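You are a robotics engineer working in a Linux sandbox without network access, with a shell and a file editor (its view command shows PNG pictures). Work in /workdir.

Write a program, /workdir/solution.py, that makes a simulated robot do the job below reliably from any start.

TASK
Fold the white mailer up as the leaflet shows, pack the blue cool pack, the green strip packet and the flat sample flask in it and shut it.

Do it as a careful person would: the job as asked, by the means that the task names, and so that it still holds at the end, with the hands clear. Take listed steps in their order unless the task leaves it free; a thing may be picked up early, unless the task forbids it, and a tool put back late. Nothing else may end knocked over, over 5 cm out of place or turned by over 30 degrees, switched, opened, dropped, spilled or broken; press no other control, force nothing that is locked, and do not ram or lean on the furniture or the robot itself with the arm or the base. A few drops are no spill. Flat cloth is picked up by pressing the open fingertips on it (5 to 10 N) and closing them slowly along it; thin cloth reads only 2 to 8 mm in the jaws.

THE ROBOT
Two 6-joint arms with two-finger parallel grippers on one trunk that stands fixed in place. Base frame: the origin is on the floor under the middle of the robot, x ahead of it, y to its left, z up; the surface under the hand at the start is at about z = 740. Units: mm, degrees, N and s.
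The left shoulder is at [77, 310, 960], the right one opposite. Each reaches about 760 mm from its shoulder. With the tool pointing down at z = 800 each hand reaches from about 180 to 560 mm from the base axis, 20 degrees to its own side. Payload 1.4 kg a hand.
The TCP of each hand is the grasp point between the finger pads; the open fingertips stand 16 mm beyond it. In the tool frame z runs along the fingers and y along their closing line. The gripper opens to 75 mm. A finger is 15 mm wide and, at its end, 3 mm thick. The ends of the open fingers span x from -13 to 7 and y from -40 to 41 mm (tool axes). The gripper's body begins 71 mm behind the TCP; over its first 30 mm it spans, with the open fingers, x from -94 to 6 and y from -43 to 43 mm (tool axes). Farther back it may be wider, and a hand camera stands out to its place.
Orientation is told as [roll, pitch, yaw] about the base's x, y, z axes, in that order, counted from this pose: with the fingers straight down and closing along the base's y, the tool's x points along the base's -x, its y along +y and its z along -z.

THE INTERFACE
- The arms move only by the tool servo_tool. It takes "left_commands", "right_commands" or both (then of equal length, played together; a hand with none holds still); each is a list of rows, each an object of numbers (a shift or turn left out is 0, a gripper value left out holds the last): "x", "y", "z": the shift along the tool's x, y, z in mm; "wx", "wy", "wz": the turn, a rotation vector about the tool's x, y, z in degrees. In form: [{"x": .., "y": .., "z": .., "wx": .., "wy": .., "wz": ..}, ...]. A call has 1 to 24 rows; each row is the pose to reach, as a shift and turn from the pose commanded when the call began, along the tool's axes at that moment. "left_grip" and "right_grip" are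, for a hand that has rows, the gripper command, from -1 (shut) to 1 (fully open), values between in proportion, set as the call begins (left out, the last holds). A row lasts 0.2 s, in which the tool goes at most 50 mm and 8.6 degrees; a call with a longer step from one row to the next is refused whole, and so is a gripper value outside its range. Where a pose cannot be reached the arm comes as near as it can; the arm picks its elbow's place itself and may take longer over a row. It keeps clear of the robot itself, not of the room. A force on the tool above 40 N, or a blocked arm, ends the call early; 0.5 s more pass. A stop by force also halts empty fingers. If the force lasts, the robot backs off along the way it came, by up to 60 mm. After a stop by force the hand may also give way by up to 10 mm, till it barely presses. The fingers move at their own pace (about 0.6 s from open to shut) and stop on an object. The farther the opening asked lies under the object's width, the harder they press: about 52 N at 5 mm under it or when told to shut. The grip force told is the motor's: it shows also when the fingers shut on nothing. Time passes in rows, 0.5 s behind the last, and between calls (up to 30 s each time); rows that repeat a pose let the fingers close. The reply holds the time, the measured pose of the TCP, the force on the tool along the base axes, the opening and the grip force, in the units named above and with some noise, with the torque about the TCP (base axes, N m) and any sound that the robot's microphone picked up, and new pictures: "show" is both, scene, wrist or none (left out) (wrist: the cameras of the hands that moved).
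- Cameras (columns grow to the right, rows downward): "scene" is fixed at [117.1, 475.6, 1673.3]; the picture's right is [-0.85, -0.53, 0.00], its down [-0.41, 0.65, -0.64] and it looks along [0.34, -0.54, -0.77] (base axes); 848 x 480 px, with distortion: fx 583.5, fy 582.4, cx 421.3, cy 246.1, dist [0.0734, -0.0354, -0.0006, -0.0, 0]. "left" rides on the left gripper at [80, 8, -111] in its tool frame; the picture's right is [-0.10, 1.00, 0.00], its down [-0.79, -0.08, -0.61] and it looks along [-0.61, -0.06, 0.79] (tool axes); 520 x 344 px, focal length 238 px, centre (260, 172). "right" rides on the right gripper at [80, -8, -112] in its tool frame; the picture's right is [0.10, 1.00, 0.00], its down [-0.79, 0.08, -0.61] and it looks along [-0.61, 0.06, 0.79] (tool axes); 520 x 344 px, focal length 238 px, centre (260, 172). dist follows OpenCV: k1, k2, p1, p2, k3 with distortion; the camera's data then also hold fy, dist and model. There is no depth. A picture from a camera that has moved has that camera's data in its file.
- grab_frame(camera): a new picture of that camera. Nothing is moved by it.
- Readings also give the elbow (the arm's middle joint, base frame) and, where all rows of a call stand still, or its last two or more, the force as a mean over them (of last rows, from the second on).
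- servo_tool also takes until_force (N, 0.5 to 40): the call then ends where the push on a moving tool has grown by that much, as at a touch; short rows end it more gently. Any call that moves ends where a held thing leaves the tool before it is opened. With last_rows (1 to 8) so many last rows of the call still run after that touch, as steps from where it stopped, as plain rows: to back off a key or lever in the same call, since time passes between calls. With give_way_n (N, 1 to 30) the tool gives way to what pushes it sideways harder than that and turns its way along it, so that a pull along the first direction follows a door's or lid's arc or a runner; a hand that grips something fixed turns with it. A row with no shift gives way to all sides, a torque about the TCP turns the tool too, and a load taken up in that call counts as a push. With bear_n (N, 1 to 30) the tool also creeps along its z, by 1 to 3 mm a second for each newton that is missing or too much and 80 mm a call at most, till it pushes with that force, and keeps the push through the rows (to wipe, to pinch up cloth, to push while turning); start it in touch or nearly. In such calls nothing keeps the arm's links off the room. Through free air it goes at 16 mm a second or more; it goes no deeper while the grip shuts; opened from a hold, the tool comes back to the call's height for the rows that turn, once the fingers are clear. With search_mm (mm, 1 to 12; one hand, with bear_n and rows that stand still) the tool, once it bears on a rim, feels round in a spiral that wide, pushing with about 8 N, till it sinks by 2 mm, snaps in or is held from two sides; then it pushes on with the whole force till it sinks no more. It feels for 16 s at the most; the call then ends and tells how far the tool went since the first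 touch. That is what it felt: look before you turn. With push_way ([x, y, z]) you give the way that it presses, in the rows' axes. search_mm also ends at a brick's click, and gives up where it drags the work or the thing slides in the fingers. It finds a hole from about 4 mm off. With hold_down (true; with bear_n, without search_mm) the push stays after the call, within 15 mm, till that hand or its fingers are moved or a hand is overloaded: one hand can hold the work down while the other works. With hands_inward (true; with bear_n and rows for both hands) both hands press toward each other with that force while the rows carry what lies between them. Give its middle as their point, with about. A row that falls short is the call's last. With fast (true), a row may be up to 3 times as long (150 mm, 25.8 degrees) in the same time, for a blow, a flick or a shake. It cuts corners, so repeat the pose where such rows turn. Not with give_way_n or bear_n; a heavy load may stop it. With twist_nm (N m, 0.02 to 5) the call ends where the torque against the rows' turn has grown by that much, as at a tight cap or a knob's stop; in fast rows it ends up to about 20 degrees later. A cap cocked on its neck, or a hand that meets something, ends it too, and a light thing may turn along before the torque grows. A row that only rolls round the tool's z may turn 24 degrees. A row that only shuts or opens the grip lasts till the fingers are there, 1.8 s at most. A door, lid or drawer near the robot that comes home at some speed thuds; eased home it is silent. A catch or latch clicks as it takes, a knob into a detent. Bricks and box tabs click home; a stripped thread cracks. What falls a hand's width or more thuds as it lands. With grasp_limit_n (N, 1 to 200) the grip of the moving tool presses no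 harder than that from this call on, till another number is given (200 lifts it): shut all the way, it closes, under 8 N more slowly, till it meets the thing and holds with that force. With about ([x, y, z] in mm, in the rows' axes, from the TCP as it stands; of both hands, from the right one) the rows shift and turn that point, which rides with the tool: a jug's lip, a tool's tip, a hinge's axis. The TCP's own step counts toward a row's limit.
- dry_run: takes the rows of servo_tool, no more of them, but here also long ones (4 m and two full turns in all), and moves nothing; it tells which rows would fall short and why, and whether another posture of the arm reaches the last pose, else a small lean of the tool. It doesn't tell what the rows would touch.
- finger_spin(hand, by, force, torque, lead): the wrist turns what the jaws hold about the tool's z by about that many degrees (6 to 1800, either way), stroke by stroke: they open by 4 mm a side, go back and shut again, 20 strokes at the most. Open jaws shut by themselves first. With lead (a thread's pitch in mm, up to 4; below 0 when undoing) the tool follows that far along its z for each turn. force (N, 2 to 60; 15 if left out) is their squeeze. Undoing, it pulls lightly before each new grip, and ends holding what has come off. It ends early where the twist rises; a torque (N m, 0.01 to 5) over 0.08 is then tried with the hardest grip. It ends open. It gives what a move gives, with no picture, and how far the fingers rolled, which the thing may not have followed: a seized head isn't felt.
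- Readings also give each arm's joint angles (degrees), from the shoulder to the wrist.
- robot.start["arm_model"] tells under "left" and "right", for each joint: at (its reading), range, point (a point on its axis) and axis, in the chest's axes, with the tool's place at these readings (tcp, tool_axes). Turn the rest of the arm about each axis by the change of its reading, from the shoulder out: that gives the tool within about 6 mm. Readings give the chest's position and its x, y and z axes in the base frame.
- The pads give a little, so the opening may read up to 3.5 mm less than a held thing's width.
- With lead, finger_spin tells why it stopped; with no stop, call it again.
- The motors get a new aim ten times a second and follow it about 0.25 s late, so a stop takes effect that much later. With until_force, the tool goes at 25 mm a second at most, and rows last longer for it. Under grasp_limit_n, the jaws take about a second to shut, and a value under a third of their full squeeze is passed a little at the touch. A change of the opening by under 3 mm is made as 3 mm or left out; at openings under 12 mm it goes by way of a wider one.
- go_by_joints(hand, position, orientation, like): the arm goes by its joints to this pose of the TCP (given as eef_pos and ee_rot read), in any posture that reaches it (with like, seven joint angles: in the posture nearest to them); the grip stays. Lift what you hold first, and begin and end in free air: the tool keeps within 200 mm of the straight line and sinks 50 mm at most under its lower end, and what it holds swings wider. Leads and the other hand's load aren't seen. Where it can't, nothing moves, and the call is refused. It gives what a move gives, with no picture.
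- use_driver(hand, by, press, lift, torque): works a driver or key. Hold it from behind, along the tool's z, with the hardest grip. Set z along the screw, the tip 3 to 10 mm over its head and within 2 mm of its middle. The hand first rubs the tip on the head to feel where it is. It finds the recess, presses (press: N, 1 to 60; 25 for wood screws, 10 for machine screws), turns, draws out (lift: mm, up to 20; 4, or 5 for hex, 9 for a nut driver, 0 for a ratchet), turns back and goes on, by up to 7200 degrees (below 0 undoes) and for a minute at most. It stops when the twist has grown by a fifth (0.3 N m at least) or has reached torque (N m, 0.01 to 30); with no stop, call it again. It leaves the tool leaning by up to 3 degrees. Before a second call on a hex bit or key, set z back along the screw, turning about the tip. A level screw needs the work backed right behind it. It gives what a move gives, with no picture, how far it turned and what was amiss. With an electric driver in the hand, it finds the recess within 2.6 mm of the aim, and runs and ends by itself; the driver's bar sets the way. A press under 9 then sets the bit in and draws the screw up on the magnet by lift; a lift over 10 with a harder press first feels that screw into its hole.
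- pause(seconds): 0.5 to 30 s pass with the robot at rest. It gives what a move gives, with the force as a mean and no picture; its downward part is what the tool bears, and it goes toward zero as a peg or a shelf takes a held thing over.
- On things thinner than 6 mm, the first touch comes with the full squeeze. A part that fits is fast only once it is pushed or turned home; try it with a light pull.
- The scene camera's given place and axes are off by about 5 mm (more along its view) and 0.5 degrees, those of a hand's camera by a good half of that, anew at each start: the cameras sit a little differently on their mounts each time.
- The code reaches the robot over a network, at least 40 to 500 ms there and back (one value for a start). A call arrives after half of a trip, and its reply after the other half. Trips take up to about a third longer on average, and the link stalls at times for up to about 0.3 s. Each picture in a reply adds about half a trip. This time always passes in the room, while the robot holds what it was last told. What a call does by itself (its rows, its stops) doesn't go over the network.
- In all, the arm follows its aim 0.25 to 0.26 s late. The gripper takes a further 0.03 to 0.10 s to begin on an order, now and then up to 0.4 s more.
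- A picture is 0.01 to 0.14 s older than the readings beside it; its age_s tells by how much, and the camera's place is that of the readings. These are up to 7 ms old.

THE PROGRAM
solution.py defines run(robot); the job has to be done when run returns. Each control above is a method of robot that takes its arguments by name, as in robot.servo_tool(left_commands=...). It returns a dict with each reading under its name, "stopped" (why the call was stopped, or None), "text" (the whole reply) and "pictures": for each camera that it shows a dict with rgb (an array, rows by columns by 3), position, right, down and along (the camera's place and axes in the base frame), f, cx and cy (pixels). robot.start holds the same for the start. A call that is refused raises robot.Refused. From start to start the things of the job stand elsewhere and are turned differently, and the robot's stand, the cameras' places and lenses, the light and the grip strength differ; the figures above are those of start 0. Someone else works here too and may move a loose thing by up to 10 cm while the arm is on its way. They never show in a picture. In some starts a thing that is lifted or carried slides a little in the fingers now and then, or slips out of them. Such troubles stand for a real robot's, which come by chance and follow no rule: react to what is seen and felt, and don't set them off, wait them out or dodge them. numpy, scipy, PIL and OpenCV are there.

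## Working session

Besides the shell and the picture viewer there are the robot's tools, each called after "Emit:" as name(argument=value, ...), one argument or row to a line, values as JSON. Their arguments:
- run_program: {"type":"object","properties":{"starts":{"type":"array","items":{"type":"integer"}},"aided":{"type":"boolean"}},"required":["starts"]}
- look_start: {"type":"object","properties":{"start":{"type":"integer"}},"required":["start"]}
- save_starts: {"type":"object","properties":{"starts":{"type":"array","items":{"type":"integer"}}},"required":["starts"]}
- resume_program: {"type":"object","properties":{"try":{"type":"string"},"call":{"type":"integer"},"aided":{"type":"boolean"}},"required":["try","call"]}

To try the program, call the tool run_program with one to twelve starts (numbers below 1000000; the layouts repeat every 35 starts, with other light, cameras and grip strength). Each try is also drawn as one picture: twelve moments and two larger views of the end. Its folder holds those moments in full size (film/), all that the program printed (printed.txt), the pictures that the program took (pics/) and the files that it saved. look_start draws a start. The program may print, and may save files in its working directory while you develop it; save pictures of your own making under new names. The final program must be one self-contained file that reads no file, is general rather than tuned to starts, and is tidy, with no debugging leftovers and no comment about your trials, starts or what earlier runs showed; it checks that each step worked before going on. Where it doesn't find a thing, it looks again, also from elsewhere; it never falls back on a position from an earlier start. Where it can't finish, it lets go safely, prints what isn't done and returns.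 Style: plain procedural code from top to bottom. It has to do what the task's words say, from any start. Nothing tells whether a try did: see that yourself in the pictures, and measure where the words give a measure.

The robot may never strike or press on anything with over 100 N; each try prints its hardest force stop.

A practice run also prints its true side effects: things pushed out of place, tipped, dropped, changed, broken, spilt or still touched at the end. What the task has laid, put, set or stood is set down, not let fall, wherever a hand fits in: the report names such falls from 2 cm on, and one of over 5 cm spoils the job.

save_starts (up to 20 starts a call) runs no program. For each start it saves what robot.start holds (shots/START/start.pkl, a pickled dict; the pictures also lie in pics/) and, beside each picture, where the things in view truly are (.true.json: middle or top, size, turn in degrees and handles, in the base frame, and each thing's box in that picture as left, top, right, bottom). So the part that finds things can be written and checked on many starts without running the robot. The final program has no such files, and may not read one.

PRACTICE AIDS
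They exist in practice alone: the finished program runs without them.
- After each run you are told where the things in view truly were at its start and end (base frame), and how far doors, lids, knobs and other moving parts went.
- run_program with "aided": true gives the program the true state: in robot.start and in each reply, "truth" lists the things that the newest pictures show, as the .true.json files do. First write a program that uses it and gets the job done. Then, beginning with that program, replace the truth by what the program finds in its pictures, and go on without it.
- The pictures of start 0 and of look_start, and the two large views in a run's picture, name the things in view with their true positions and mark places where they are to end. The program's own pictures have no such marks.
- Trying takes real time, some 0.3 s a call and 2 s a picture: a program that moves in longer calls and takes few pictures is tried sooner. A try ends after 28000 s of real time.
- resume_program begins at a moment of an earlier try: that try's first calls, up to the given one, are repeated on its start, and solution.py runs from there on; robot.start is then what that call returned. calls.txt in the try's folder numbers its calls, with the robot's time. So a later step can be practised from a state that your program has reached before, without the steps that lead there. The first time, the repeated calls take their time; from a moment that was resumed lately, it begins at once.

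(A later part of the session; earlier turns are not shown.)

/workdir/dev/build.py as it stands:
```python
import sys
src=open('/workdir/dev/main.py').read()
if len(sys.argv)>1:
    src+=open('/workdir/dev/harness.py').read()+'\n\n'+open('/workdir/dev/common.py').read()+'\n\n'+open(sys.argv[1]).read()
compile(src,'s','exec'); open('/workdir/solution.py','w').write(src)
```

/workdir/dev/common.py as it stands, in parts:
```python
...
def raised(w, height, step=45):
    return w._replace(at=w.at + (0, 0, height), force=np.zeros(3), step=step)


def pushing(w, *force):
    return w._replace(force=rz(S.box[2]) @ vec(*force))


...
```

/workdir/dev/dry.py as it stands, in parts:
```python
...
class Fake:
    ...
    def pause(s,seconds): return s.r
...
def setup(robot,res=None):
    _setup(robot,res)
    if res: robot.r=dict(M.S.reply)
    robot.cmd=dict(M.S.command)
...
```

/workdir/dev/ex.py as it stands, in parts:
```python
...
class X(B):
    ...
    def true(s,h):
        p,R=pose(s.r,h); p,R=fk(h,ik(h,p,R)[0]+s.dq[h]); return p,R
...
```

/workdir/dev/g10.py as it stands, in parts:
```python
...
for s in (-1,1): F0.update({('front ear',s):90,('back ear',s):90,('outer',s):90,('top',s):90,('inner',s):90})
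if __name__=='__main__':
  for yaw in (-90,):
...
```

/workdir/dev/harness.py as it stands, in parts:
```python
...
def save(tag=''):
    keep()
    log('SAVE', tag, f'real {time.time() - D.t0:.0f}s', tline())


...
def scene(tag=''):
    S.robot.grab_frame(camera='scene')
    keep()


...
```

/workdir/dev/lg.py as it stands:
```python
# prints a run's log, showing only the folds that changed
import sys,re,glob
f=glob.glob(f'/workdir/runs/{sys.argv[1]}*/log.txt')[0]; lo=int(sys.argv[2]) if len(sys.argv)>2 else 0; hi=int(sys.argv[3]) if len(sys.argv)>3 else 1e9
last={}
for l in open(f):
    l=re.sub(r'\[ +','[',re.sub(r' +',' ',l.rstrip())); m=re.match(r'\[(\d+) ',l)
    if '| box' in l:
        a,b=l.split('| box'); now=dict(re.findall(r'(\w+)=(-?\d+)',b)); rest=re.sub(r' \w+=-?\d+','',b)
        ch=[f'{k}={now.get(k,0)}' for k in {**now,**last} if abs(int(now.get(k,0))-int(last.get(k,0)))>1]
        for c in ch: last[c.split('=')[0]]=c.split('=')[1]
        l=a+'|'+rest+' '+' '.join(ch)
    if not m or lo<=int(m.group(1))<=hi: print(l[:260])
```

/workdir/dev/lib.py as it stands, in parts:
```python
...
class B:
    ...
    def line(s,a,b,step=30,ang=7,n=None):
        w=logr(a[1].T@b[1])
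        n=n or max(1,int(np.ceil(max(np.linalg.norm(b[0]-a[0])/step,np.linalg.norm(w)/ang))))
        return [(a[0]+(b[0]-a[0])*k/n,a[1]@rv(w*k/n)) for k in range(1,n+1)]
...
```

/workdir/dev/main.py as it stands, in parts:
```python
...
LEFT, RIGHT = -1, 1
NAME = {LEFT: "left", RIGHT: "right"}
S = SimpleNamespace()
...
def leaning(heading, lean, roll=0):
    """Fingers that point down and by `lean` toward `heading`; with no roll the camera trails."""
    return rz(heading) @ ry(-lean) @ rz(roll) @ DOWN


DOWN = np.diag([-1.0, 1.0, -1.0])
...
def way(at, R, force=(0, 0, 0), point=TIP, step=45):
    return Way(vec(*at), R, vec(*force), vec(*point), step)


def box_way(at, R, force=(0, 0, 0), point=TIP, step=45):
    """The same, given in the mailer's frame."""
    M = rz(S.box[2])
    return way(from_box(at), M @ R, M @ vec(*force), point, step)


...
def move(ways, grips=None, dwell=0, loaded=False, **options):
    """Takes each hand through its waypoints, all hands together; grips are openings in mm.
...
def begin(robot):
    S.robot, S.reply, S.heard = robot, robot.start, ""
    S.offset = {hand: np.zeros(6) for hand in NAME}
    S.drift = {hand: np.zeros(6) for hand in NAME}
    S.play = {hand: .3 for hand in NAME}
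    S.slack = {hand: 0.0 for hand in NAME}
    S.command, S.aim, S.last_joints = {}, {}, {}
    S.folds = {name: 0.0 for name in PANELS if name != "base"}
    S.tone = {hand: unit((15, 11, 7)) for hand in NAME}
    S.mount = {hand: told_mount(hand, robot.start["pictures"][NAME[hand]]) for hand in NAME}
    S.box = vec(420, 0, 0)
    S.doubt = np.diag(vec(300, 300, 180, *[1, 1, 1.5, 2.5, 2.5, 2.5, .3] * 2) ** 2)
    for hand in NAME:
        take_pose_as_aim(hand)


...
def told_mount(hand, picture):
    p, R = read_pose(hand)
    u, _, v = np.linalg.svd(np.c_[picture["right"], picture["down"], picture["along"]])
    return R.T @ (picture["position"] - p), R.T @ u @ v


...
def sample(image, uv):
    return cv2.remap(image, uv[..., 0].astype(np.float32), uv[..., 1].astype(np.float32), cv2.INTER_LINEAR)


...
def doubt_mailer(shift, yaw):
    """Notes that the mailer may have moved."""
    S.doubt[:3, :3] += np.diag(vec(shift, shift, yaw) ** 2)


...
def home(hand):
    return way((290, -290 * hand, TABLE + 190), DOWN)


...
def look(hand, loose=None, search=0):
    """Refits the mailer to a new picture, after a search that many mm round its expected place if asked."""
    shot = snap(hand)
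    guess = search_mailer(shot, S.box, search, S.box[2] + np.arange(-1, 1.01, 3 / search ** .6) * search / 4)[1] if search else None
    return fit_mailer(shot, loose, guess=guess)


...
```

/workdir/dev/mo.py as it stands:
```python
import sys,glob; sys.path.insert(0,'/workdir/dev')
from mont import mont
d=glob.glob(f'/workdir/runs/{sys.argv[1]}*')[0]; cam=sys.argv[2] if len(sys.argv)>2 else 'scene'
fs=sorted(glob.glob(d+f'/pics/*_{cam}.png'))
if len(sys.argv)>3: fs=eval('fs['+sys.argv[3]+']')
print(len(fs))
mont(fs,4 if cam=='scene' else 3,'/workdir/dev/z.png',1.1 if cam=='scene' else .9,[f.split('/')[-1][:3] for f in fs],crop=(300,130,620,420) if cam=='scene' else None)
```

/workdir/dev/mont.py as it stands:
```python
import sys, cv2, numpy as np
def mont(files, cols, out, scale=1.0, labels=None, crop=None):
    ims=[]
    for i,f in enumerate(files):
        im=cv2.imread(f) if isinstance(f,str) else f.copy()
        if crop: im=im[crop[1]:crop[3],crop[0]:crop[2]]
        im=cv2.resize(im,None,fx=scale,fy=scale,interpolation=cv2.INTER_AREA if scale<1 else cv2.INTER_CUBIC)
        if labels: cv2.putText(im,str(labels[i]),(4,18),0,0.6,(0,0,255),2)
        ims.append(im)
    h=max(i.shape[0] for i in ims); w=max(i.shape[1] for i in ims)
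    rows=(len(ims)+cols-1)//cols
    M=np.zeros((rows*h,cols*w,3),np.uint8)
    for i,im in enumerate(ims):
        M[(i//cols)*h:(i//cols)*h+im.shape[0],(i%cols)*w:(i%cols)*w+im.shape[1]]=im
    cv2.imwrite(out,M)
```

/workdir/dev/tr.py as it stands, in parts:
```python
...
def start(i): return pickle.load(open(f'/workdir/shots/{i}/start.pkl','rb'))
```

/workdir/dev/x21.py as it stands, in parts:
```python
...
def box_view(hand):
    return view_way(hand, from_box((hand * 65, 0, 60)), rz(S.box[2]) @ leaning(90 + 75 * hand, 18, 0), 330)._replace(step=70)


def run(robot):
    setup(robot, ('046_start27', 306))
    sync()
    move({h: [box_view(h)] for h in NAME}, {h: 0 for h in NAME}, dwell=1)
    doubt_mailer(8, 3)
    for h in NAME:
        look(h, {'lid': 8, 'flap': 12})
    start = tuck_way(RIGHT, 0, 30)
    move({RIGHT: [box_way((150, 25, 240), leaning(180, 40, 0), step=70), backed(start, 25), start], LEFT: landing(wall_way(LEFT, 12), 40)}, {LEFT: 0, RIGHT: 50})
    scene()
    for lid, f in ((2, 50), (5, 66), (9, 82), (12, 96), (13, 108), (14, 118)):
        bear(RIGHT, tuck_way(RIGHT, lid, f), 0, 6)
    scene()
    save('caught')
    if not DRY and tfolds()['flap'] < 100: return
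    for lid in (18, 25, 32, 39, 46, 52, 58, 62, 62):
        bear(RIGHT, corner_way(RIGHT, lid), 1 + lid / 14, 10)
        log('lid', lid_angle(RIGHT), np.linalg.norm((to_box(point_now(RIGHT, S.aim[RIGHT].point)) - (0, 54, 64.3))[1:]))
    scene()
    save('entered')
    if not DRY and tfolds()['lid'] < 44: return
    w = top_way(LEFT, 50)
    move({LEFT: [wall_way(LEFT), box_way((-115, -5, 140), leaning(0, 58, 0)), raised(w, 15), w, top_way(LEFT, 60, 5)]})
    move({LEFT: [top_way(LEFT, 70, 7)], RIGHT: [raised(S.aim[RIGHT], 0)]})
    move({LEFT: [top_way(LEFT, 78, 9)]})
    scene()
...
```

View /workdir/dev/z.png

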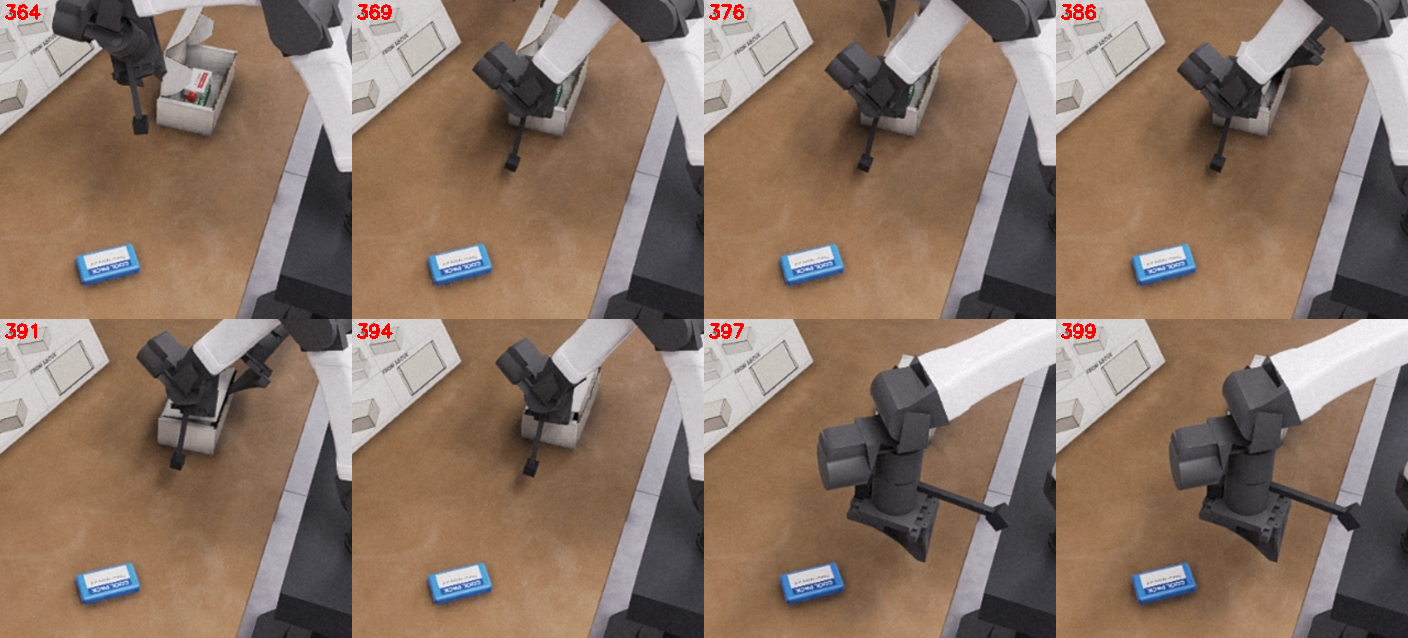

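```bash
cd /workdir/dev
python - <<'E'
s=open('x21.py').read()
s=s[:s.index('def run')]
s+='''def run(robot):
    setup(robot, ('051_start27', 341))
    S.box = S.box + (-19, -30, 0)
    S.folds.update(lid=77, flap=100)
    move({h: [box_view(h)] for h in NAME}, {h: 0 for h in NAME}, dwell=1)
    doubt_mailer(8, 3)
    for h in NAME:
        look(h, {'lid': 8})
    w = box_way((5, -38, 65.6), leaning(170, 15, 0))
    for force, wait in ((7, 0), (14, 0), (22, 0), (14, 25)):
        move({RIGHT: [raised(w, 45), raised(w, 20, 20), w._replace(step=12), pushing(w, 0, 0, -force)], LEFT: [way((200, 500, 900), DOWN)]}, dwell=3)
        if wait: S.robot.pause(seconds=wait)
        move({RIGHT: [raised(w, 0), raised(w, 60)]}, dwell=5)
        scene()
    move({RIGHT: [home(RIGHT)], LEFT: [box_view(LEFT)]})
    look(LEFT, {'lid': 8})
    save('shut')
'''
open('x22.py','w').write(s)
E
python build.py x22.py && python dry.py
```

```text
sim time 24.2 calls 356
```

Emit:
resume_program(
  try="051_start27",
  call=341,
  aided=true,
)

```text
start 27: the program ran to its end; ended at 502 s after 18 calls; force stops 0; side effects: none; picture: runs/052_start27/film.png
truly, at the start (base frame, mm): white mailer middle [361.0, 37.0, 741.0], turned -91.0 degrees; blue cool pack middle [421.0, 439.0, 748.0], turned 39.0 degrees; white mailer inside top [365.0, 37.0, 743.0], turned -91.0 degrees; green strip packet middle [592.0, 240.0, 748.0], turned -155.0 degrees; flat sample flask middle [461.0, -242.0, 750.0], turned 96.0 degrees; white mailer left inner wall middle [364.0, 236.0, 741.0], turned to 0.0 degrees (shut 90.0, open 0.0); white mailer right outer wall middle [359.0, -93.0, 741.0], turned to -0.0 degrees (shut 90.0, open 0.0); white mailer right front ear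 middle [275.0, -80.0, 741.0], turned to -0.0 degrees (shut 90.0, open 0.0); white mailer right wall top middle [359.0, -128.0, 741.0], turned to 0.0 degrees (shut 90.0, open 0.0); white mailer left wall top middle [363.0, 202.0, 741.0], turned to 0.0 degrees (shut 90.0, open 0.0); white mailer right inner wall middle [358.0, -162.0, 741.0], turned to 0.0 degrees (shut 90.0, open 0.0); white mailer left outer wall middle [363.0, 167.0, 741.0], turned to -0.0 degrees (shut 90.0, open 0.0); white mailer right back ear middle [443.0, -83.0, 741.0], turned to 0.0 degrees (shut 90.0, open 0.0); white mailer front wall middle [276.0, 38.0, 741.0], turned to 0.0 degrees (shut 90.0, open 0.0); white mailer left front ear middle [278.0, 157.0, 741.0], turned to -0.0 degrees (shut 90.0, open 0.0); white mailer left back ear middle [447.0, 155.0, 741.0], turned to 0.0 degrees (shut 90.0, open 0.0)
truly, at the end (base frame, mm): blue cool pack middle [426.0, 432.0, 748.0], turned 38.0 degrees; white mailer left wall top middle [396.0, 44.0, 805.0], turned to 88.8 degrees (shut 90.0, open 0.0); white mailer left lid wing middle [397.0, 34.0, 779.0], turned to 93.8 degrees (shut 90.0, open 0.0); white mailer left outer wall middle [395.0, 47.0, 773.0], turned to 89.6 degrees (shut 90.0, open 0.0); white mailer left inner wall middle [396.0, 40.0, 774.0], turned to 90.6 degrees (shut 90.0, open 0.0); white mailer right wall top middle [403.0, -146.0, 805.0], turned to 82.3 degrees (shut 90.0, open 0.0); white mailer lid middle [400.0, -51.0, 802.0], turned to 91.4 degrees (shut 90.0, open 0.0); white mailer right outer wall middle [403.0, -150.0, 773.0], turned to 89.6 degrees (shut 90.0, open 0.0); white mailer right inner wall middle [403.0, -143.0, 774.0], turned to 97.0 degrees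 (shut 90.0, open 0.0); white mailer right lid wing middle [404.0, -136.0, 779.0], turned to 95.1 degrees (shut 90.0, open 0.0); white mailer front wall middle [345.0, -53.0, 773.0], turned to 89.2 degrees (shut 90.0, open 0.0); white mailer tuck flap middle [348.0, -53.0, 772.0], turned to 88.2 degrees (shut 90.0, open 0.0); white mailer back wall middle [453.0, -49.0, 773.0], turned to 91.2 degrees (shut 90.0, open 0.0)
truly, parts that move: white mailer left inner wall turns from 90 (shut) to 0 (open) degrees: 0 at the start, 0 to 90.6 on the way, 90.6 at the end; white mailer right outer wall turns from 90 (shut) to 0 (open) degrees: -0 at the start, -0 to 89.6 on the way, 89.6 at the end; white mailer right front ear turns from 90 (shut) to 0 (open) degrees: -0 at the start, -0 to 89.5 on the way, 89.5 at the end; white mailer right wall top turns from 90 (shut) to 0 (open) degrees: 0 at the start, 0 to 82.3 on the way, 82.3 at the end; white mailer left wall top turns from 90 (shut) to 0 (open) degrees: 0 at the start, 0 to 88.9 on the way, 88.8 at the end; white mailer right inner wall turns from 90 (shut) to 0 (open) degrees: 0 at the start, 0 to 97 on the way, 97 at the end; white mailer left outer wall turns from 90 (shut) to 0 (open) degrees: -0 at the start, -0 to 90.4 on the way, 89.6 at the end; white mailer right back ear turns from 90 (shut) to 0 (open) degrees: 0 at the start, 0 to 0 on the way, 0 at the end
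```

```bash
cd /workdir/dev && python lg.py 052 | cut -c1-170; grep -o "Lid=[0-9]* Tk=[0-9]*" ../runs/052*/log.txt | tr '\n' ';'; python mo.py 052
```

```text
[342 454s] L aim[-146 -30 235] tip[-144 -31 238] f[-1 0 -2] w0 R aim[144 -31 234] tip[143 -31 233] f[1 0 0] w0 | 399 -51 -88 F=89 B=91 Lid=77 Tk=100 lfe=90 lbe=90 lO=90 l
[343 454s] FIT L 202 dbox [1. -0.1 0.3] err [-1.3 10.8 3.1] dtcp [-0.1 0. -0. ] wob [-0. 0. -0.1 0. 0.2 -0. ] lid=78/76.8
[344 454s] FIT R 172 dbox [-0.9 0.4 -0.5] err [-2.2 11.2 2.6] dtcp [0.3 0.3 0.2] wob [-0.1 -0.3 1.1 0.4 -0.3 0.5] lid=78/76.8
[345 458s] L aim[-554 -153 160] tip[-556 -153 165] f[0 0 -2] w0 R aim[5 -38 66] tip[6 -45 62] f[0 1 -6] w0 | 399 -51 -88 Lid=91 Tk=88
[346 460s] R aim[5 -38 126] tip[5 -42 120] f[0 0 2] w0 | 399 -51 -88 
[348 462s] L aim[-554 -153 160] tip[-556 -153 165] f[0 0 -2] w0 R aim[5 -38 66] tip[8 -46 60] f[0 1 -13] w0 | 399 -51 -88 
[349 465s] R aim[5 -38 126] tip[5 -43 123] f[0 0 1] w0 | 399 -51 -88 
[351 467s] L aim[-554 -153 160] tip[-556 -153 165] f[0 0 -2] w0 R aim[5 -38 66] tip[12 -48 56] f[0 1 -20] w0 | 399 -51 -88 
[352 470s] R aim[5 -38 126] tip[6 -41 121] f[0 0 1] w0 | 399 -51 -88 
[354 472s] L aim[-554 -153 160] tip[-556 -153 165] f[0 0 -2] w0 R aim[5 -38 66] tip[9 -46 60] f[0 1 -13] w0 | 399 -51 -88 
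[356 500s] R aim[5 -38 126] tip[5 -40 121] f[0 0 1] w0 | 399 -51 -88 
[358 502s] L aim[-146 -30 235] tip[-146 -34 236] f[-1 1 -1] w0 R aim[241 -127 190] tip[240 -127 189] f[0 0 1] w0 | 399 -51 -88 
[359 502s] FIT L 209 dbox [0.2 -0.1 0. ] err [-2. 11.1 2.6] dtcp [-0.1 0. 0. ] wob [-0.3 0.2 0. -0. 0.3 -0.2] lid=84/91.4
[359 502s] SAVE shut real 226s box 399 -51 -88 F=89 B=91 Lid=91 Tk=88 lfe=90 lbe=90 lO=90 lT=89 lI=91 lW=94 rfe=90 rbe=90 rO=90 rT=82 rI=97 rW=95
Lid=77 Tk=100;Lid=91 Tk=88;Lid=91 Tk=88;Lid=91 Tk=88;Lid=91 Tk=88;Lid=91 Tk=88;Lid=91 Tk=88;Lid=91 Tk=88;Lid=91 Tk=88;Lid=91 Tk=88;Lid=91 Tk=88;5
```

```bash
cd /workdir/dev
ls ../shots/0 ../shots/0/pics; python - <<'E'
import json,glob
for s in range(35):
    T={}
    for f in glob.glob(f'/workdir/shots/{s}/pics/*.true.json'):
        d=json.load(open(f))
        for t in (d if isinstance(d,list) else d.get('things',d)): T[t['name']]=t
    if s==0: print([ (k,{a:b for a,b in v.items() if a!='name'}) for k,v in T.items() if not k.startswith('white mailer ')])
    print(s,' | '.join(f"{k[:9]} {v['centre'][0]:.0f} {v['centre'][1]:.0f} {v.get('yaw',0):.0f}" for k,v in sorted(T.items()) if not k.startswith('white mailer ')))
E
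python - <<'E'
from PIL import Image
o=Image.new('RGB',(1696,960))
for k,s in enumerate((0,3,8,11,14,19,22,30,33)):
    o.paste(Image.open(f'/workdir/shots/{s}/pics/000_scene.png').convert('RGB').resize((565,320)),(565*(k%3),320*(k//3)))
o.save('/workdir/dev/z.png')
E
```

```text
../shots/0:
pics
start.pkl

../shots/0/pics:
000_left.json
000_left.png
000_left.true.json
000_right.json
000_right.png
000_right.true.json
000_scene.json
000_scene.png
000_scene.true.json
[('white mailer', {'centre': [420.0, -94.0, 741.0], 'size': [196.0, 108.0, 3.0], 'yaw': -112.0, 'tilt': 0, 'foot_top_z': [740.0, 743.0], 'box': [0, 159, 57, 207]}), ('blue cool pack', {'centre': [429.0, 237.0, 748.0], 'size': [95.0, 52.0, 17.0], 'yaw': 178.0, 'tilt': 0, 'foot_top_z': [740.0, 757.0], 'box': [134, 145, 175, 191]}), ('green strip packet', {'centre': [625.0, 145.0, 748.0], 'size': [80.0, 40.0, 17.0], 'yaw': 70.0, 'tilt': 0, 'foot_top_z': [740.0, 757.0]}), ('flat sample flask', {'centre': [694.0, -312.0, 750.0], 'size': [90.0, 42.0, 20.0], 'yaw': -169.0, 'tilt': 0, 'foot_top_z': [740.0, 760.0], 'box': [0, 257, 22, 279]})]
0 blue cool 429 237 178 | flat samp 694 -312 -169 | green str 625 145 70 | white mai 420 -94 -112
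1 blue cool 709 254 -98 | flat samp 489 -204 113 | green str 406 349 -130 | white mai 395 110 -55
2 blue cool 306 298 -115 | flat samp 416 -283 -128 | green str 602 346 -111 | white mai 455 37 80
3 blue cool 237 263 132 | flat samp 329 -313 -64 | green str 366 312 23 | white mai 294 7 -129
4 blue cool 296 416 -9 | flat samp 484 -298 97 | green str 520 350 -56 | white mai 394 80 -132
5 blue cool 537 252 121 | flat samp 329 -542 -136 | green str 326 151 -141 | white mai 320 -156 -80
6 blue cool 675 328 172 | flat samp 645 -347 -29 | green str 532 204 -81 | white mai 469 -62 -73
7 blue cool 448 238 82 | flat samp 605 -370 -60 | green str 761 259 -21 | white mai 515 -50 97
8 blue cool 480 454 -20 | flat samp 331 -315 -95 | green str 303 295 -115 | white mai 343 58 -116
9 blue cool 536 377 -99 | flat samp 475 -175 -46 | green str 647 204 -1 | white mai 402 105 -114
10 blue cool 491 363 0 | flat samp 389 -328 -170 | green str 652 174 -30 | white mai 430 -51 -118
11 blue cool 454 190 109 | flat samp 396 -358 -68 | green str 575 226 23 | white mai 504 -131 -35
12 blue cool 326 355 -172 | flat samp 291 -236 -113 | green str 515 226 -27 | white mai 353 -3 -74
13 blue cool 559 408 104 | flat samp 624 -252 -162 | green str 389 290 -141 | white mai 416 67 -119
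14 blue cool 451 452 69 | flat samp 603 -181 -144 | green str 591 350 177 | white mai 438 51 -99
15 blue cool 279 321 -135 | flat samp 443 -327 -47 | green str 458 334 86 | white mai 356 65 -171
16 blue cool 516 318 86 | flat samp 430 -237 130 | green str 663 276 -154 | white mai 430 62 -73
17 blue cool 463 330 -112 | flat samp 520 -272 -148 | green str 657 262 -84 | white mai 425 38 -82
18 blue cool 429 306 -122 | flat samp 636 -213 -96 | green str 690 268 -68 | white mai 434 48 -110
19 blue cool 504 442 -2 | flat samp 468 -361 -88 | green str 706 363 -98 | white mai 521 0 52
20 blue cool 402 226 175 | flat samp 662 -361 -101 | green str 549 171 -155 | white mai 500 -54 174
21 blue cool 347 325 82 | flat samp 422 -344 -16 | green str 449 249 -41 | white mai 365 -31 -84
22 blue cool 467 399 70 | flat samp 399 -317 -169 | green str 549 344 -100 | white mai 511 34 151
23 blue cool 399 300 146 | flat samp 454 -451 -26 | green str 539 259 -172 | white mai 534 11 61
24 blue cool 307 365 22 | flat samp 335 -309 4 | green str 428 276 46 | white mai 311 34 -89
25 blue cool 232 287 -71 | flat samp 476 -264 25 | green str 375 379 -163 | white mai 423 -61 6
26 blue cool 285 477 79 | flat samp 396 -304 -10 | green str 481 416 -172 | white mai 311 -5 144
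27 blue cool 421 439 39 | flat samp 461 -242 96 | green str 592 240 -155 | white mai 361 37 -91
28 blue cool 535 317 147 | flat samp 568 -223 -14 | green str 355 341 129 | white mai 405 18 -80
29 blue cool 550 395 -17 | flat samp 646 -191 110 | green str 656 317 -178 | white mai 412 99 -87
30 blue cool 461 384 123 | flat samp 520 -358 -56 | green str 673 236 -112 | white mai 442 -31 -125
31 blue cool 489 157 132 | flat samp 468 -433 13 | green str 405 282 7 | white mai 361 -77 -91
32 blue cool 511 259 53 | flat samp 344 -275 -24 | green str 377 331 178 | white mai 366 -64 -49
33 blue cool 261 358 136 | flat samp 412 -165 56 | green str 494 306 57 | white mai 326 113 -108
34 blue cool 367 416 72 | flat samp 503 -287 120 | green str 558 314 95 | white mai 377 -13 -107
```

View /workdir/dev/z.png

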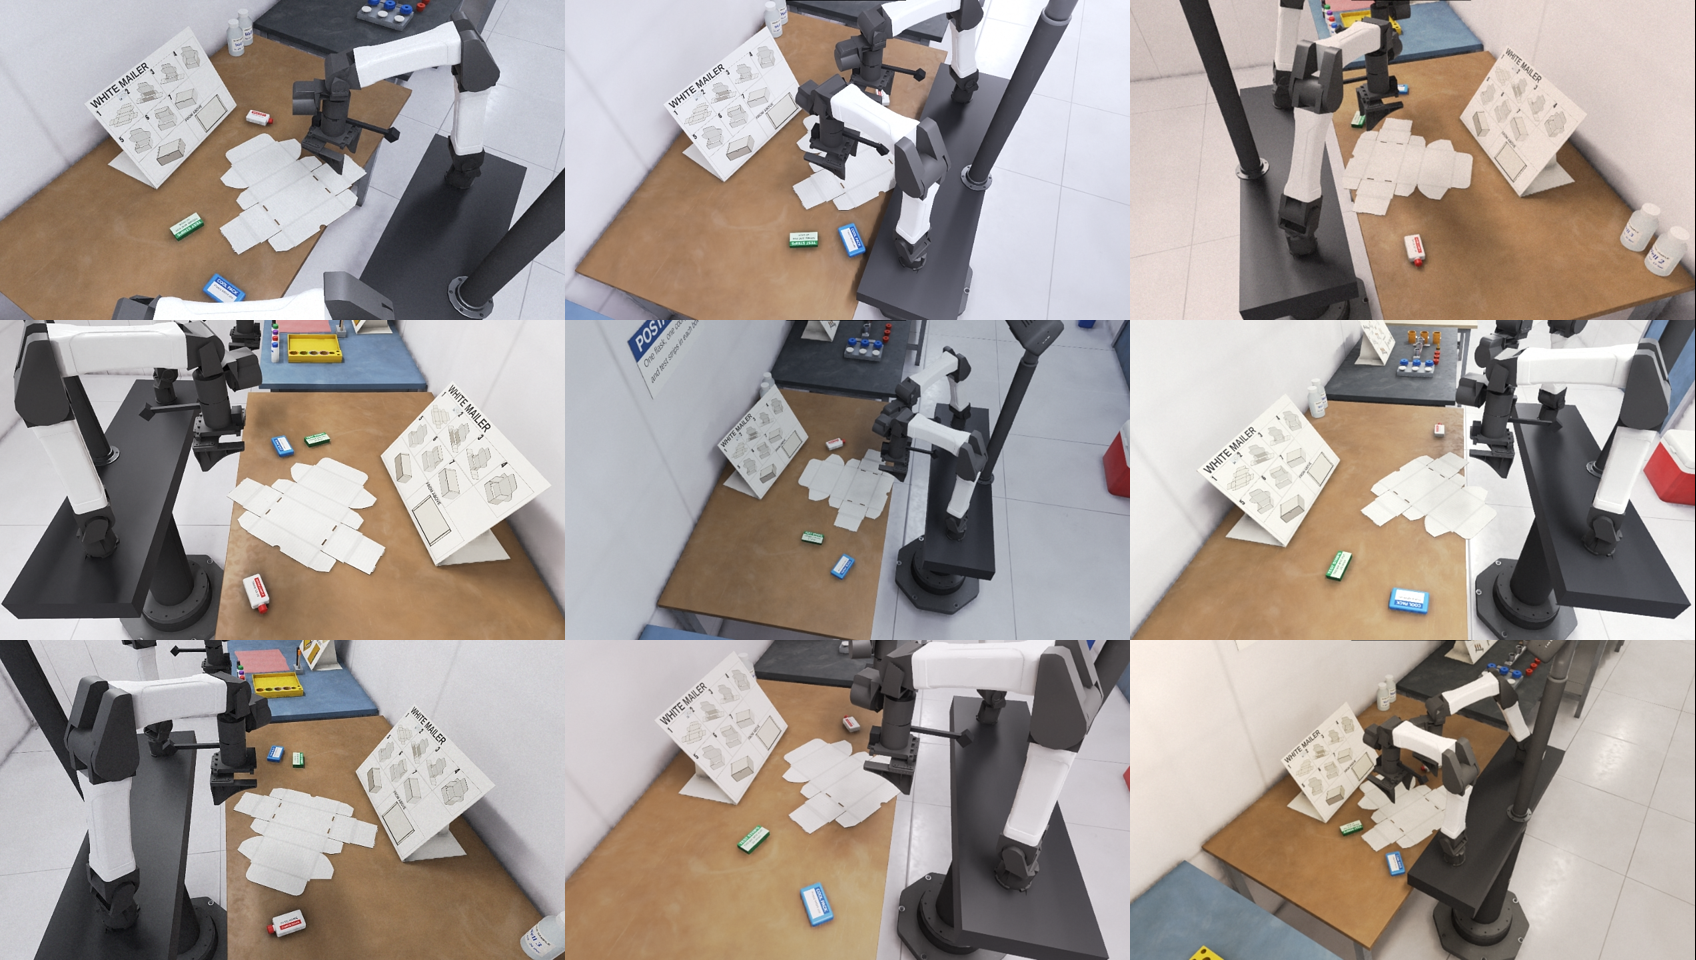

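```bash
cd /workdir/dev && cat > maps.py <<'E'
import pickle,numpy as np,cv2,sys
from main import *
def scene_uv(pic,P):
    A=np.c_[pic['right'],pic['down'],pic['along']]; c=(P-np.array(pic['position']))@A
    xy=c[...,:2]/c[...,2:]; r2=np.minimum((xy**2).sum(-1,keepdims=True),1.2); d=pic.get('dist',[0]*5)
    return xy*(1+d[0]*r2+d[1]*r2**2)*(pic['f'],pic.get('fy',pic['f']))+(pic['cx'],pic['cy'])
if __name__=='__main__':
    ims=[]
    for s in range(35):
        st=pickle.load(open(f'/workdir/shots/{s}/start.pkl','rb')); pic=st['pictures']['scene']
        if s==0: print({k:v for k,v in pic.items() if k!='rgb'}, st.keys())
        X,Y=np.meshgrid(np.arange(1050,100,-5),np.arange(800,-800,-5),indexing='ij')
        im=sample(pic['rgb'],scene_uv(pic,np.stack([X,Y,X*0+740.],-1))).copy()
        for x in range(200,1001,200): cv2.line(im,(0,(1050-x)//5),(8,(1050-x)//5),(255,0,0),1); cv2.line(im,(156,(1050-x)//5),(164,(1050-x)//5),(255,0,0),1)
        for y in range(-600,601,200): cv2.line(im,((800-y)//5,182),((800-y)//5,190),(255,0,0),1)
        cv2.putText(im,str(s),(5,18),0,.6,(255,0,0),2); ims.append(im)
    ims.append(ims[0]*0)
    o=np.concatenate([np.concatenate(ims[i:i+6],1) for i in range(0,36,6)],0); cv2.imwrite('z.png',o[...,::-1])
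E
python maps.py
```

```text
{'position': array([ 117.1,  475.6, 1673.3]), 'right': array([-0.846 , -0.5331,  0.    ]), 'down': array([-0.409 ,  0.6491, -0.6413]), 'along': array([ 0.3419, -0.5426, -0.7673]), 'f': 583.5, 'cx': 421.3, 'cy': 246.1, 'fy': 582.4, 'dist': array([ 0.0734, -0.0354, -0.0006, -0.    ,  0.    ]), 'model': 'radial', 'age_s': 0.022} dict_keys(['stopped', 'text', 't', 'left_eef_pos', 'left_ee_rot', 'left_ft_force', 'left_ft_torque', 'left_width', 'left_grip_force', 'left_joint angles', 'left_elbow', 'right_eef_pos', 'right_ee_rot', 'right_ft_force', 'right_ft_torque', 'right_width', 'right_grip_force', 'right_joint angles', 'right_elbow', 'chest position', 'chest axes', 'pictures', 'arm_model'])
```

View /workdir/dev/z.png

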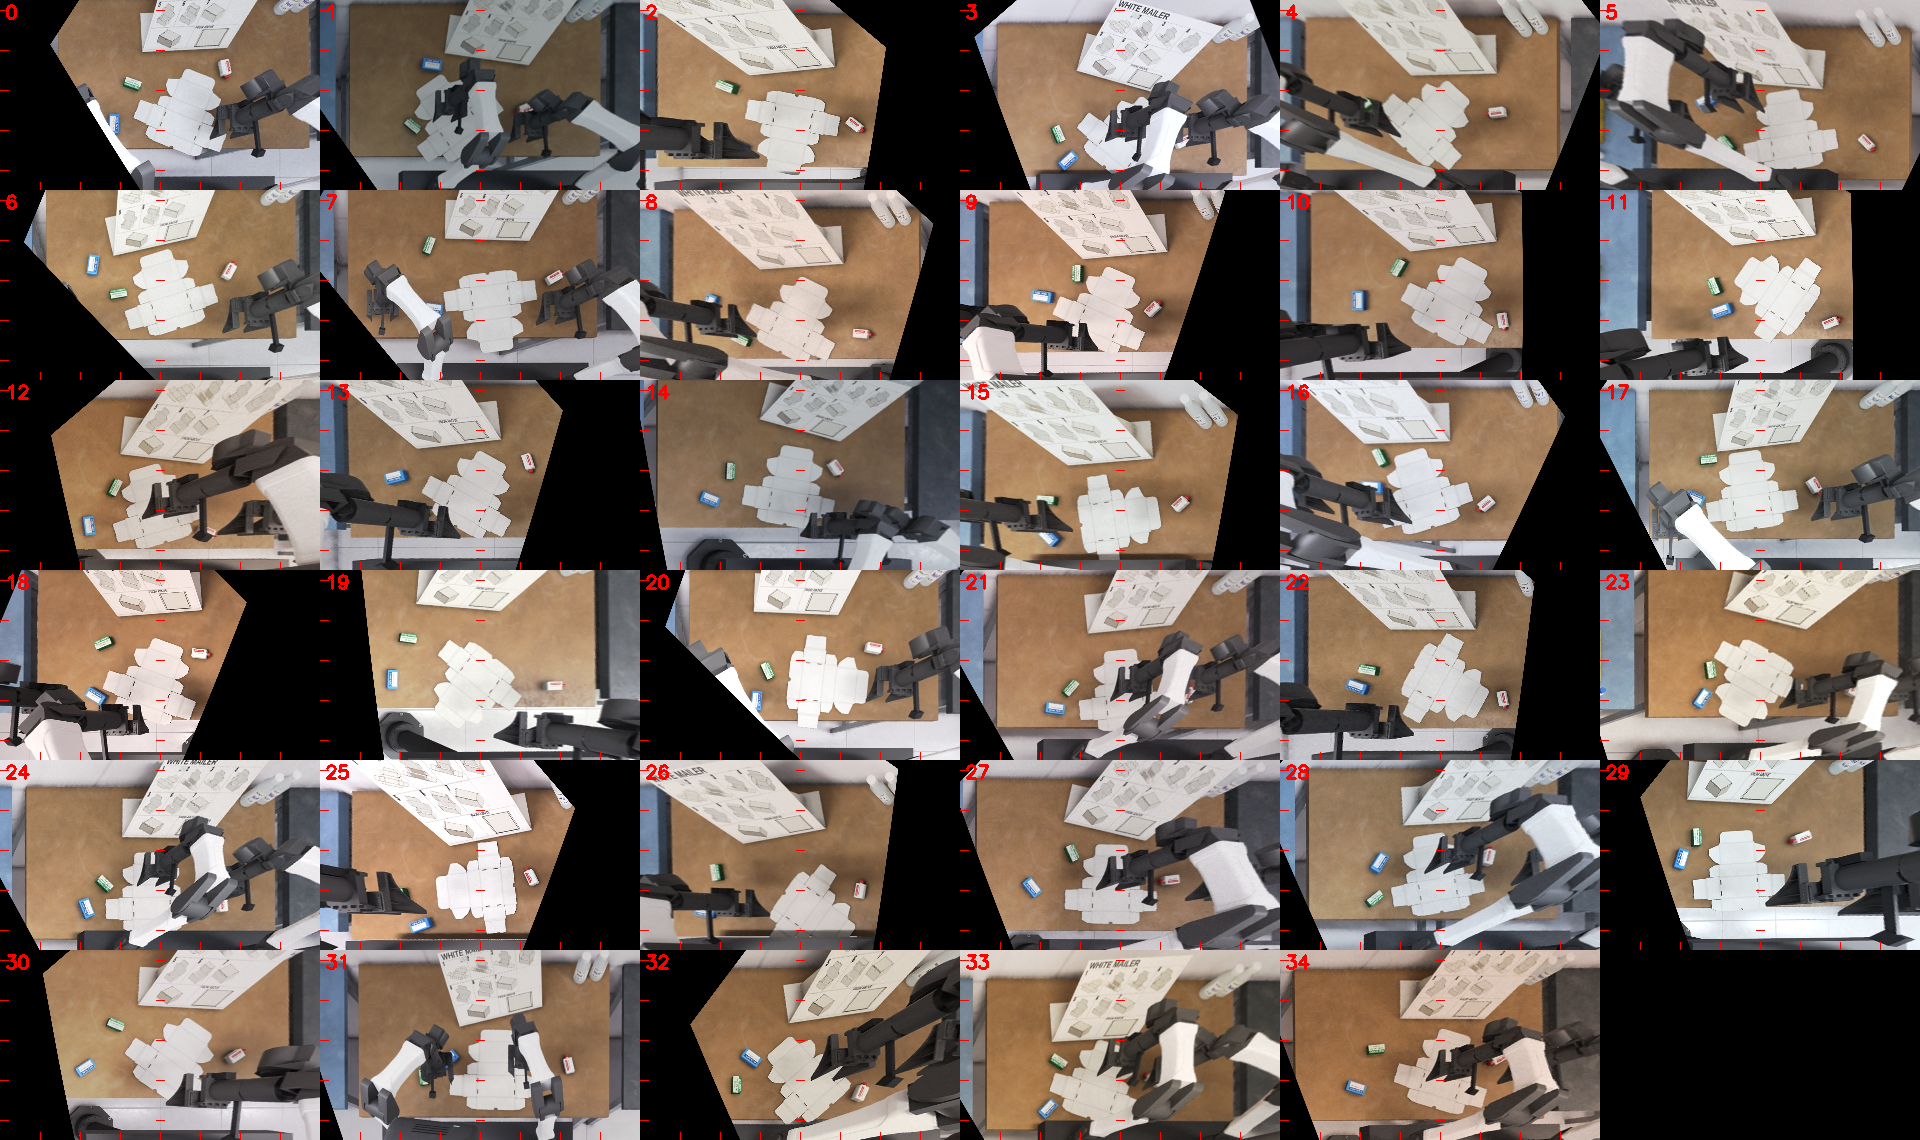

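```bash
cd /workdir/dev && python lg.py 030 44 70 | cut -c1-120; echo; python lg.py 034 70 94 | cut -c1-150; echo; grep -h " w[1-9] \| w0 " ../runs/036*/log.txt | grep -o "^\[[0-9]* \|[LR] aim[^|]*" | sed 's/  */ /g' | tr -d '\n' | sed 's/\[\([0-9][0-9][0-9]\) \([LR]\)/\n[\1 \2/g' | sed -n '22,48p' | cut -c1-130
```

```text
[45 60s] L aim[20 62 83] tip[22 65 86] f[0 -1 -1] w0 R aim[25 -73 24] tip[26 -74 22] f[0 0 1] w2 | 401 -10 -45 F=50
[46 62s] R aim[115 -287 190] tip[116 -289 190] f[0 0 0] w40 | 401 -10 -45 
[47 64s] L aim[-25 -69 27] tip[-29 -68 24] f[0 0 0] w51 | 401 -10 -45 
[48 66s] L aim[-25 -69 27] tip[-32 -65 19] f[0 -1 -3] w2 | 403 -11 -46 F=58
[49 67s] L aim[-25 -33 23] tip[-33 -32 13] f[1 0 -5] w2 | 408 -5 -46 F=133
[50 69s] L aim[-25 -51 31] tip[-32 -49 23] f[0 0 0] w2 | 404 -9 -47 F=94
[51 70s] L aim[-25 -62 30] tip[-25 -62 32] f[0 0 -1] w44 | 405 -8 -47 F=66
[52 71s] L aim[-25 -64 29] tip[-29 -62 27] f[0 0 -5] w2 | 403 -9 -47 F=69
[53 72s] L aim[-25 -33 23] tip[-30 -33 17] f[1 0 -5] w2 | 403 -8 -46 F=134
[54 85s] waited box 403 -8 -46 F=134
[55 86s] L aim[-25 -51 31] tip[-28 -49 29] f[0 0 -2] w2 | 404 -9 -46 F=95
[56 88s] L aim[-25 -62 30] tip[-26 -62 32] f[0 0 -1] w45 | 404 -9 -46 F=80
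[57 88s] L aim[-25 -64 29] tip[-31 -64 23] f[0 0 -4] w2 | 400 -12 -47 F=70
[58 90s] L aim[-25 -29 18] tip[-29 -32 15] f[0 0 -9] w3 | 407 -11 -46 tilt3 F=141 B=3 lfe=-4 rfe=-4
[59 92s] L aim[-25 -51 31] tip[-29 -49 26] f[0 0 -1] w2 | 404 -10 -47 F=94 B=0 lfe=0 rfe=0
[60 93s] L aim[-25 -62 30] tip[-26 -63 32] f[0 0 -1] w45 | 404 -10 -47 F=81
[61 94s] L aim[-25 -64 29] tip[-28 -65 27] f[0 0 -5] w2 | 401 -12 -47 F=70
[62 96s] L aim[-25 -29 18] tip[-29 -31 17] f[1 0 -9] w3 | 403 -11 -46 tilt3 F=141 B=3 lfe=-5 rfe=-5
[63 104s] waited box 404 -11 -46 F=145 lfe=-20 rfe=-20
[64 106s] L aim[-25 -51 31] tip[-28 -50 30] f[0 0 -2] w2 | 403 -11 -47 F=95 lfe=-8 rfe=-8 B=0
[65 107s] L aim[-25 -62 30] tip[-27 -62 30] f[0 0 0] w44 | 403 -11 -47 F=86
[66 108s] L aim[-25 -64 29] tip[-33 -64 20] f[0 0 -3] w2 | 400 -13 -47 F=70
[67 110s] L aim[-25 -26 12] tip[-25 -29 18] f[0 0 -12] w3 | 414 -12 -45 tilt8 F=147 B=8 lfe=-16 lO=2 rfe=-16 rO=2
[68 112s] L aim[-25 -51 31] tip[-32 -50 22] f[0 0 0] w2 | 403 -9 -47 F=94 lfe=-8 rfe=-8 B=0 lO=0 rO=0
[69 113s] L aim[-25 -62 30] tip[-25 -64 31] f[0 0 0] w45 | 403 -9 -47 F=87
[70 113s] SAVE front2 real 221s box 403 -9 -47 F=87 lfe=-8 rfe=-8

[71 115s] L aim[-150 0 110] tip[-148 2 110] f[-1 0 1] w45 | 403 -9 -47 F=87 lfe=-8 rfe=-8
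[72 117s] L aim[-111 258 130] tip[-115 264 129] f[1 -1 0] w75 R aim[0 -96 31] tip[-2 -95 32] f[0 0 0] w45 | 403 -9 -47 
[73 118s] R aim[0 -96 31] tip[-2 -94 31] f[0 0 0] w2 | 403 -11 -48 
[74 120s] L aim[-111 258 60] tip[-113 263 61] f[0 -1 0] w75 R aim[25 -77 33] tip[25 -81 28] f[0 0 1] w2 | 448 -10 -49 tilt8 F=49
[75 121s] L aim[-39 238 52] tip[-38 240 54] f[0 0 0] w75 | 448 -10 -49 tilt8 
[77 122s] R aim[25 -58 31] tip[26 -56 33] f[0 0 0] w2 | 454 -7 -49 tilt7 F=89 lfe=-6 rfe=-6
[78 124s] R aim[25 -58 91] tip[24 -59 90] f[0 0 0] w40 | 454 -8 -49 tilt7 F=87
[79 126s] R aim[-5 -7 3] tip[-5 -10 -1] f[0 0 -13] w0 | 454 -7 -49 B=8 Lid=6
[79 126s] SAVE under real 35s box 454 -7 -49 F=86 B=8 Lid=6 lfe=-6 rfe=-6
[80 128s] L aim[-52 134 148] tip[-53 138 144] f[0 -2 2] w75 | 454 -7 -49 B=41 Lid=12 Tk=2
[81 129s] L aim[-50 54 147] tip[-48 60 148] f[-1 -1 1] w75 | 454 -7 -49 B=71 Lid=10
[83 130s] L aim[-50 54 147] tip[-47 62 148] f[-1 -1 1] w2 | 454 -7 -49 B=83 Lid=8 Tk=0
[84 131s] L aim[-50 46 147] tip[-47 55 147] f[-1 -1 -4] w2 | 454 -7 -49 Lid=10
[85 134s] R aim[106 -309 190] tip[107 -310 190] f[0 0 0] w0 | 454 -7 -50 F=83
[85 134s] SAVE pinched real 64s box 454 -7 -50 F=83 B=84 Lid=10 lfe=-6 rfe=-6
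[86 135s] L aim[-50 -10 133] tip[-49 -9 133] f[-1 0 -7] w2 | 452 -8 -51 B=113 Lid=4
[87 136s] L aim[-50 -44 110] tip[-48 -46 109] f[-1 0 -6] w2 | 454 -8 -51 B=133 Lid=0
[88 137s] L aim[-50 -66 85] tip[-48 -66 90] f[0 0 -7] w2 | 454 -8 -50 B=138 Lid=9 lbe=-3
[90 150s] waited box 454 -8 -50 F=83 B=139 Lid=8 lfe=-6 lbe=-7 rfe=-6
[91 152s] L aim[-50 54 147] tip[-48 56 148] f[-1 0 -2] w2 | 456 -6 -51 B=91 Lid=0 lbe=0
[92 153s] L aim[-50 54 147] tip[-55 54 142] f[1 0 -2] w50 | 456 -6 -51 B=84
[93 155s] L aim[-220 -40 120] tip[-221 -37 120] f[0 -1 0] w50 | 453 -5 -49 B=81
[94 155s] SAVE back2 real 127s box 453 -5 -49 F=83 B=81 lfe=-6 rfe=-6

[130 L aim[-55 -58 35] tip[-55 -59 32] f[-1 0 1] w2 
[131 L aim[-55 -58 35] tip[-55 -60 31] f[-1 0 -6] w2 
[138 R aim[ 66 -58 35] tip[ 75 -59 29] f[-1 -1 1] w4 
[145 R aim[ 50 -58 35] tip[ 51 -61 34] f[0 0 0] w3 
[146 R aim[ 50 -58 35] tip[ 52 -62 33] f[ 0 0 -8] w3 
[153 L aim[-66 -58 35] tip[-69 -55 33] f[ 0 -1 1] w7 
[157 L aim[-250 -20 6] tip[-250 -22 7] f[0 0 0] w0 R aim[ 52 -61 71] tip[ 56 -64 67] f[-1 0 0] w3 
[159 L aim[-200 -20 6] tip[-207 -18 1] f[1 0 1] w0 
[160 R aim[ 52 -61 35] tip[ 62 -65 33] f[ -3 1 -10] w3 
[161 L aim[-193 -16 34] tip[-191 -18 32] f[0 0 1] w0 
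[162 L aim[-177 -12 64] tip[-175 -15 62] f[0 0 1] w0 
[163 L aim[-151 -8 87] tip[-150 -8 88] f[0 0 1] w0 
[164 L aim[-123 -4 98] tip[-122 -4 98] f[1 0 1] w0 
[165 L aim[-97 -1 100] tip[-95 0 103] f[1 0 0] w0 
[180 L aim[-94 0 24] tip[-95 0 29] f[ 0 1 -10] w9 
```

```bash
cd /workdir/dev && python - <<'E'
import json,glob
from PIL import Image
out=[]
for name in ('flat sample flask','blue cool pack','green strip packet'):
    c=[]
    for f in glob.glob('/workdir/shots/*/pics/000_[lr]*.true.json'):
        d=json.load(open(f))
        for t in (d if isinstance(d,list) else d['things']):
            if t['name']==name and 'box' in t:
                l,u,r,b=t['box']
                if l>5 and u>5 and r<515 and b<300: c.append(((r-l)*(b-u),f,t['box']))
    c.sort(reverse=True)
    for a,f,(l,u,r,b) in c[:6]:
        x,y=(l+r)//2,(u+b)//2
        out.append(Image.open(f.replace('.true.json','.png')).convert('RGB').crop((x-50,y-50,x+50,y+50)).resize((240,240),Image.LANCZOS))
o=Image.new('RGB',(1440,720))
for k,i in enumerate(out): o.paste(i,(240*(k%6),240*(k//6)))
o.save('z.png')
E
```

```text
(no output)
```

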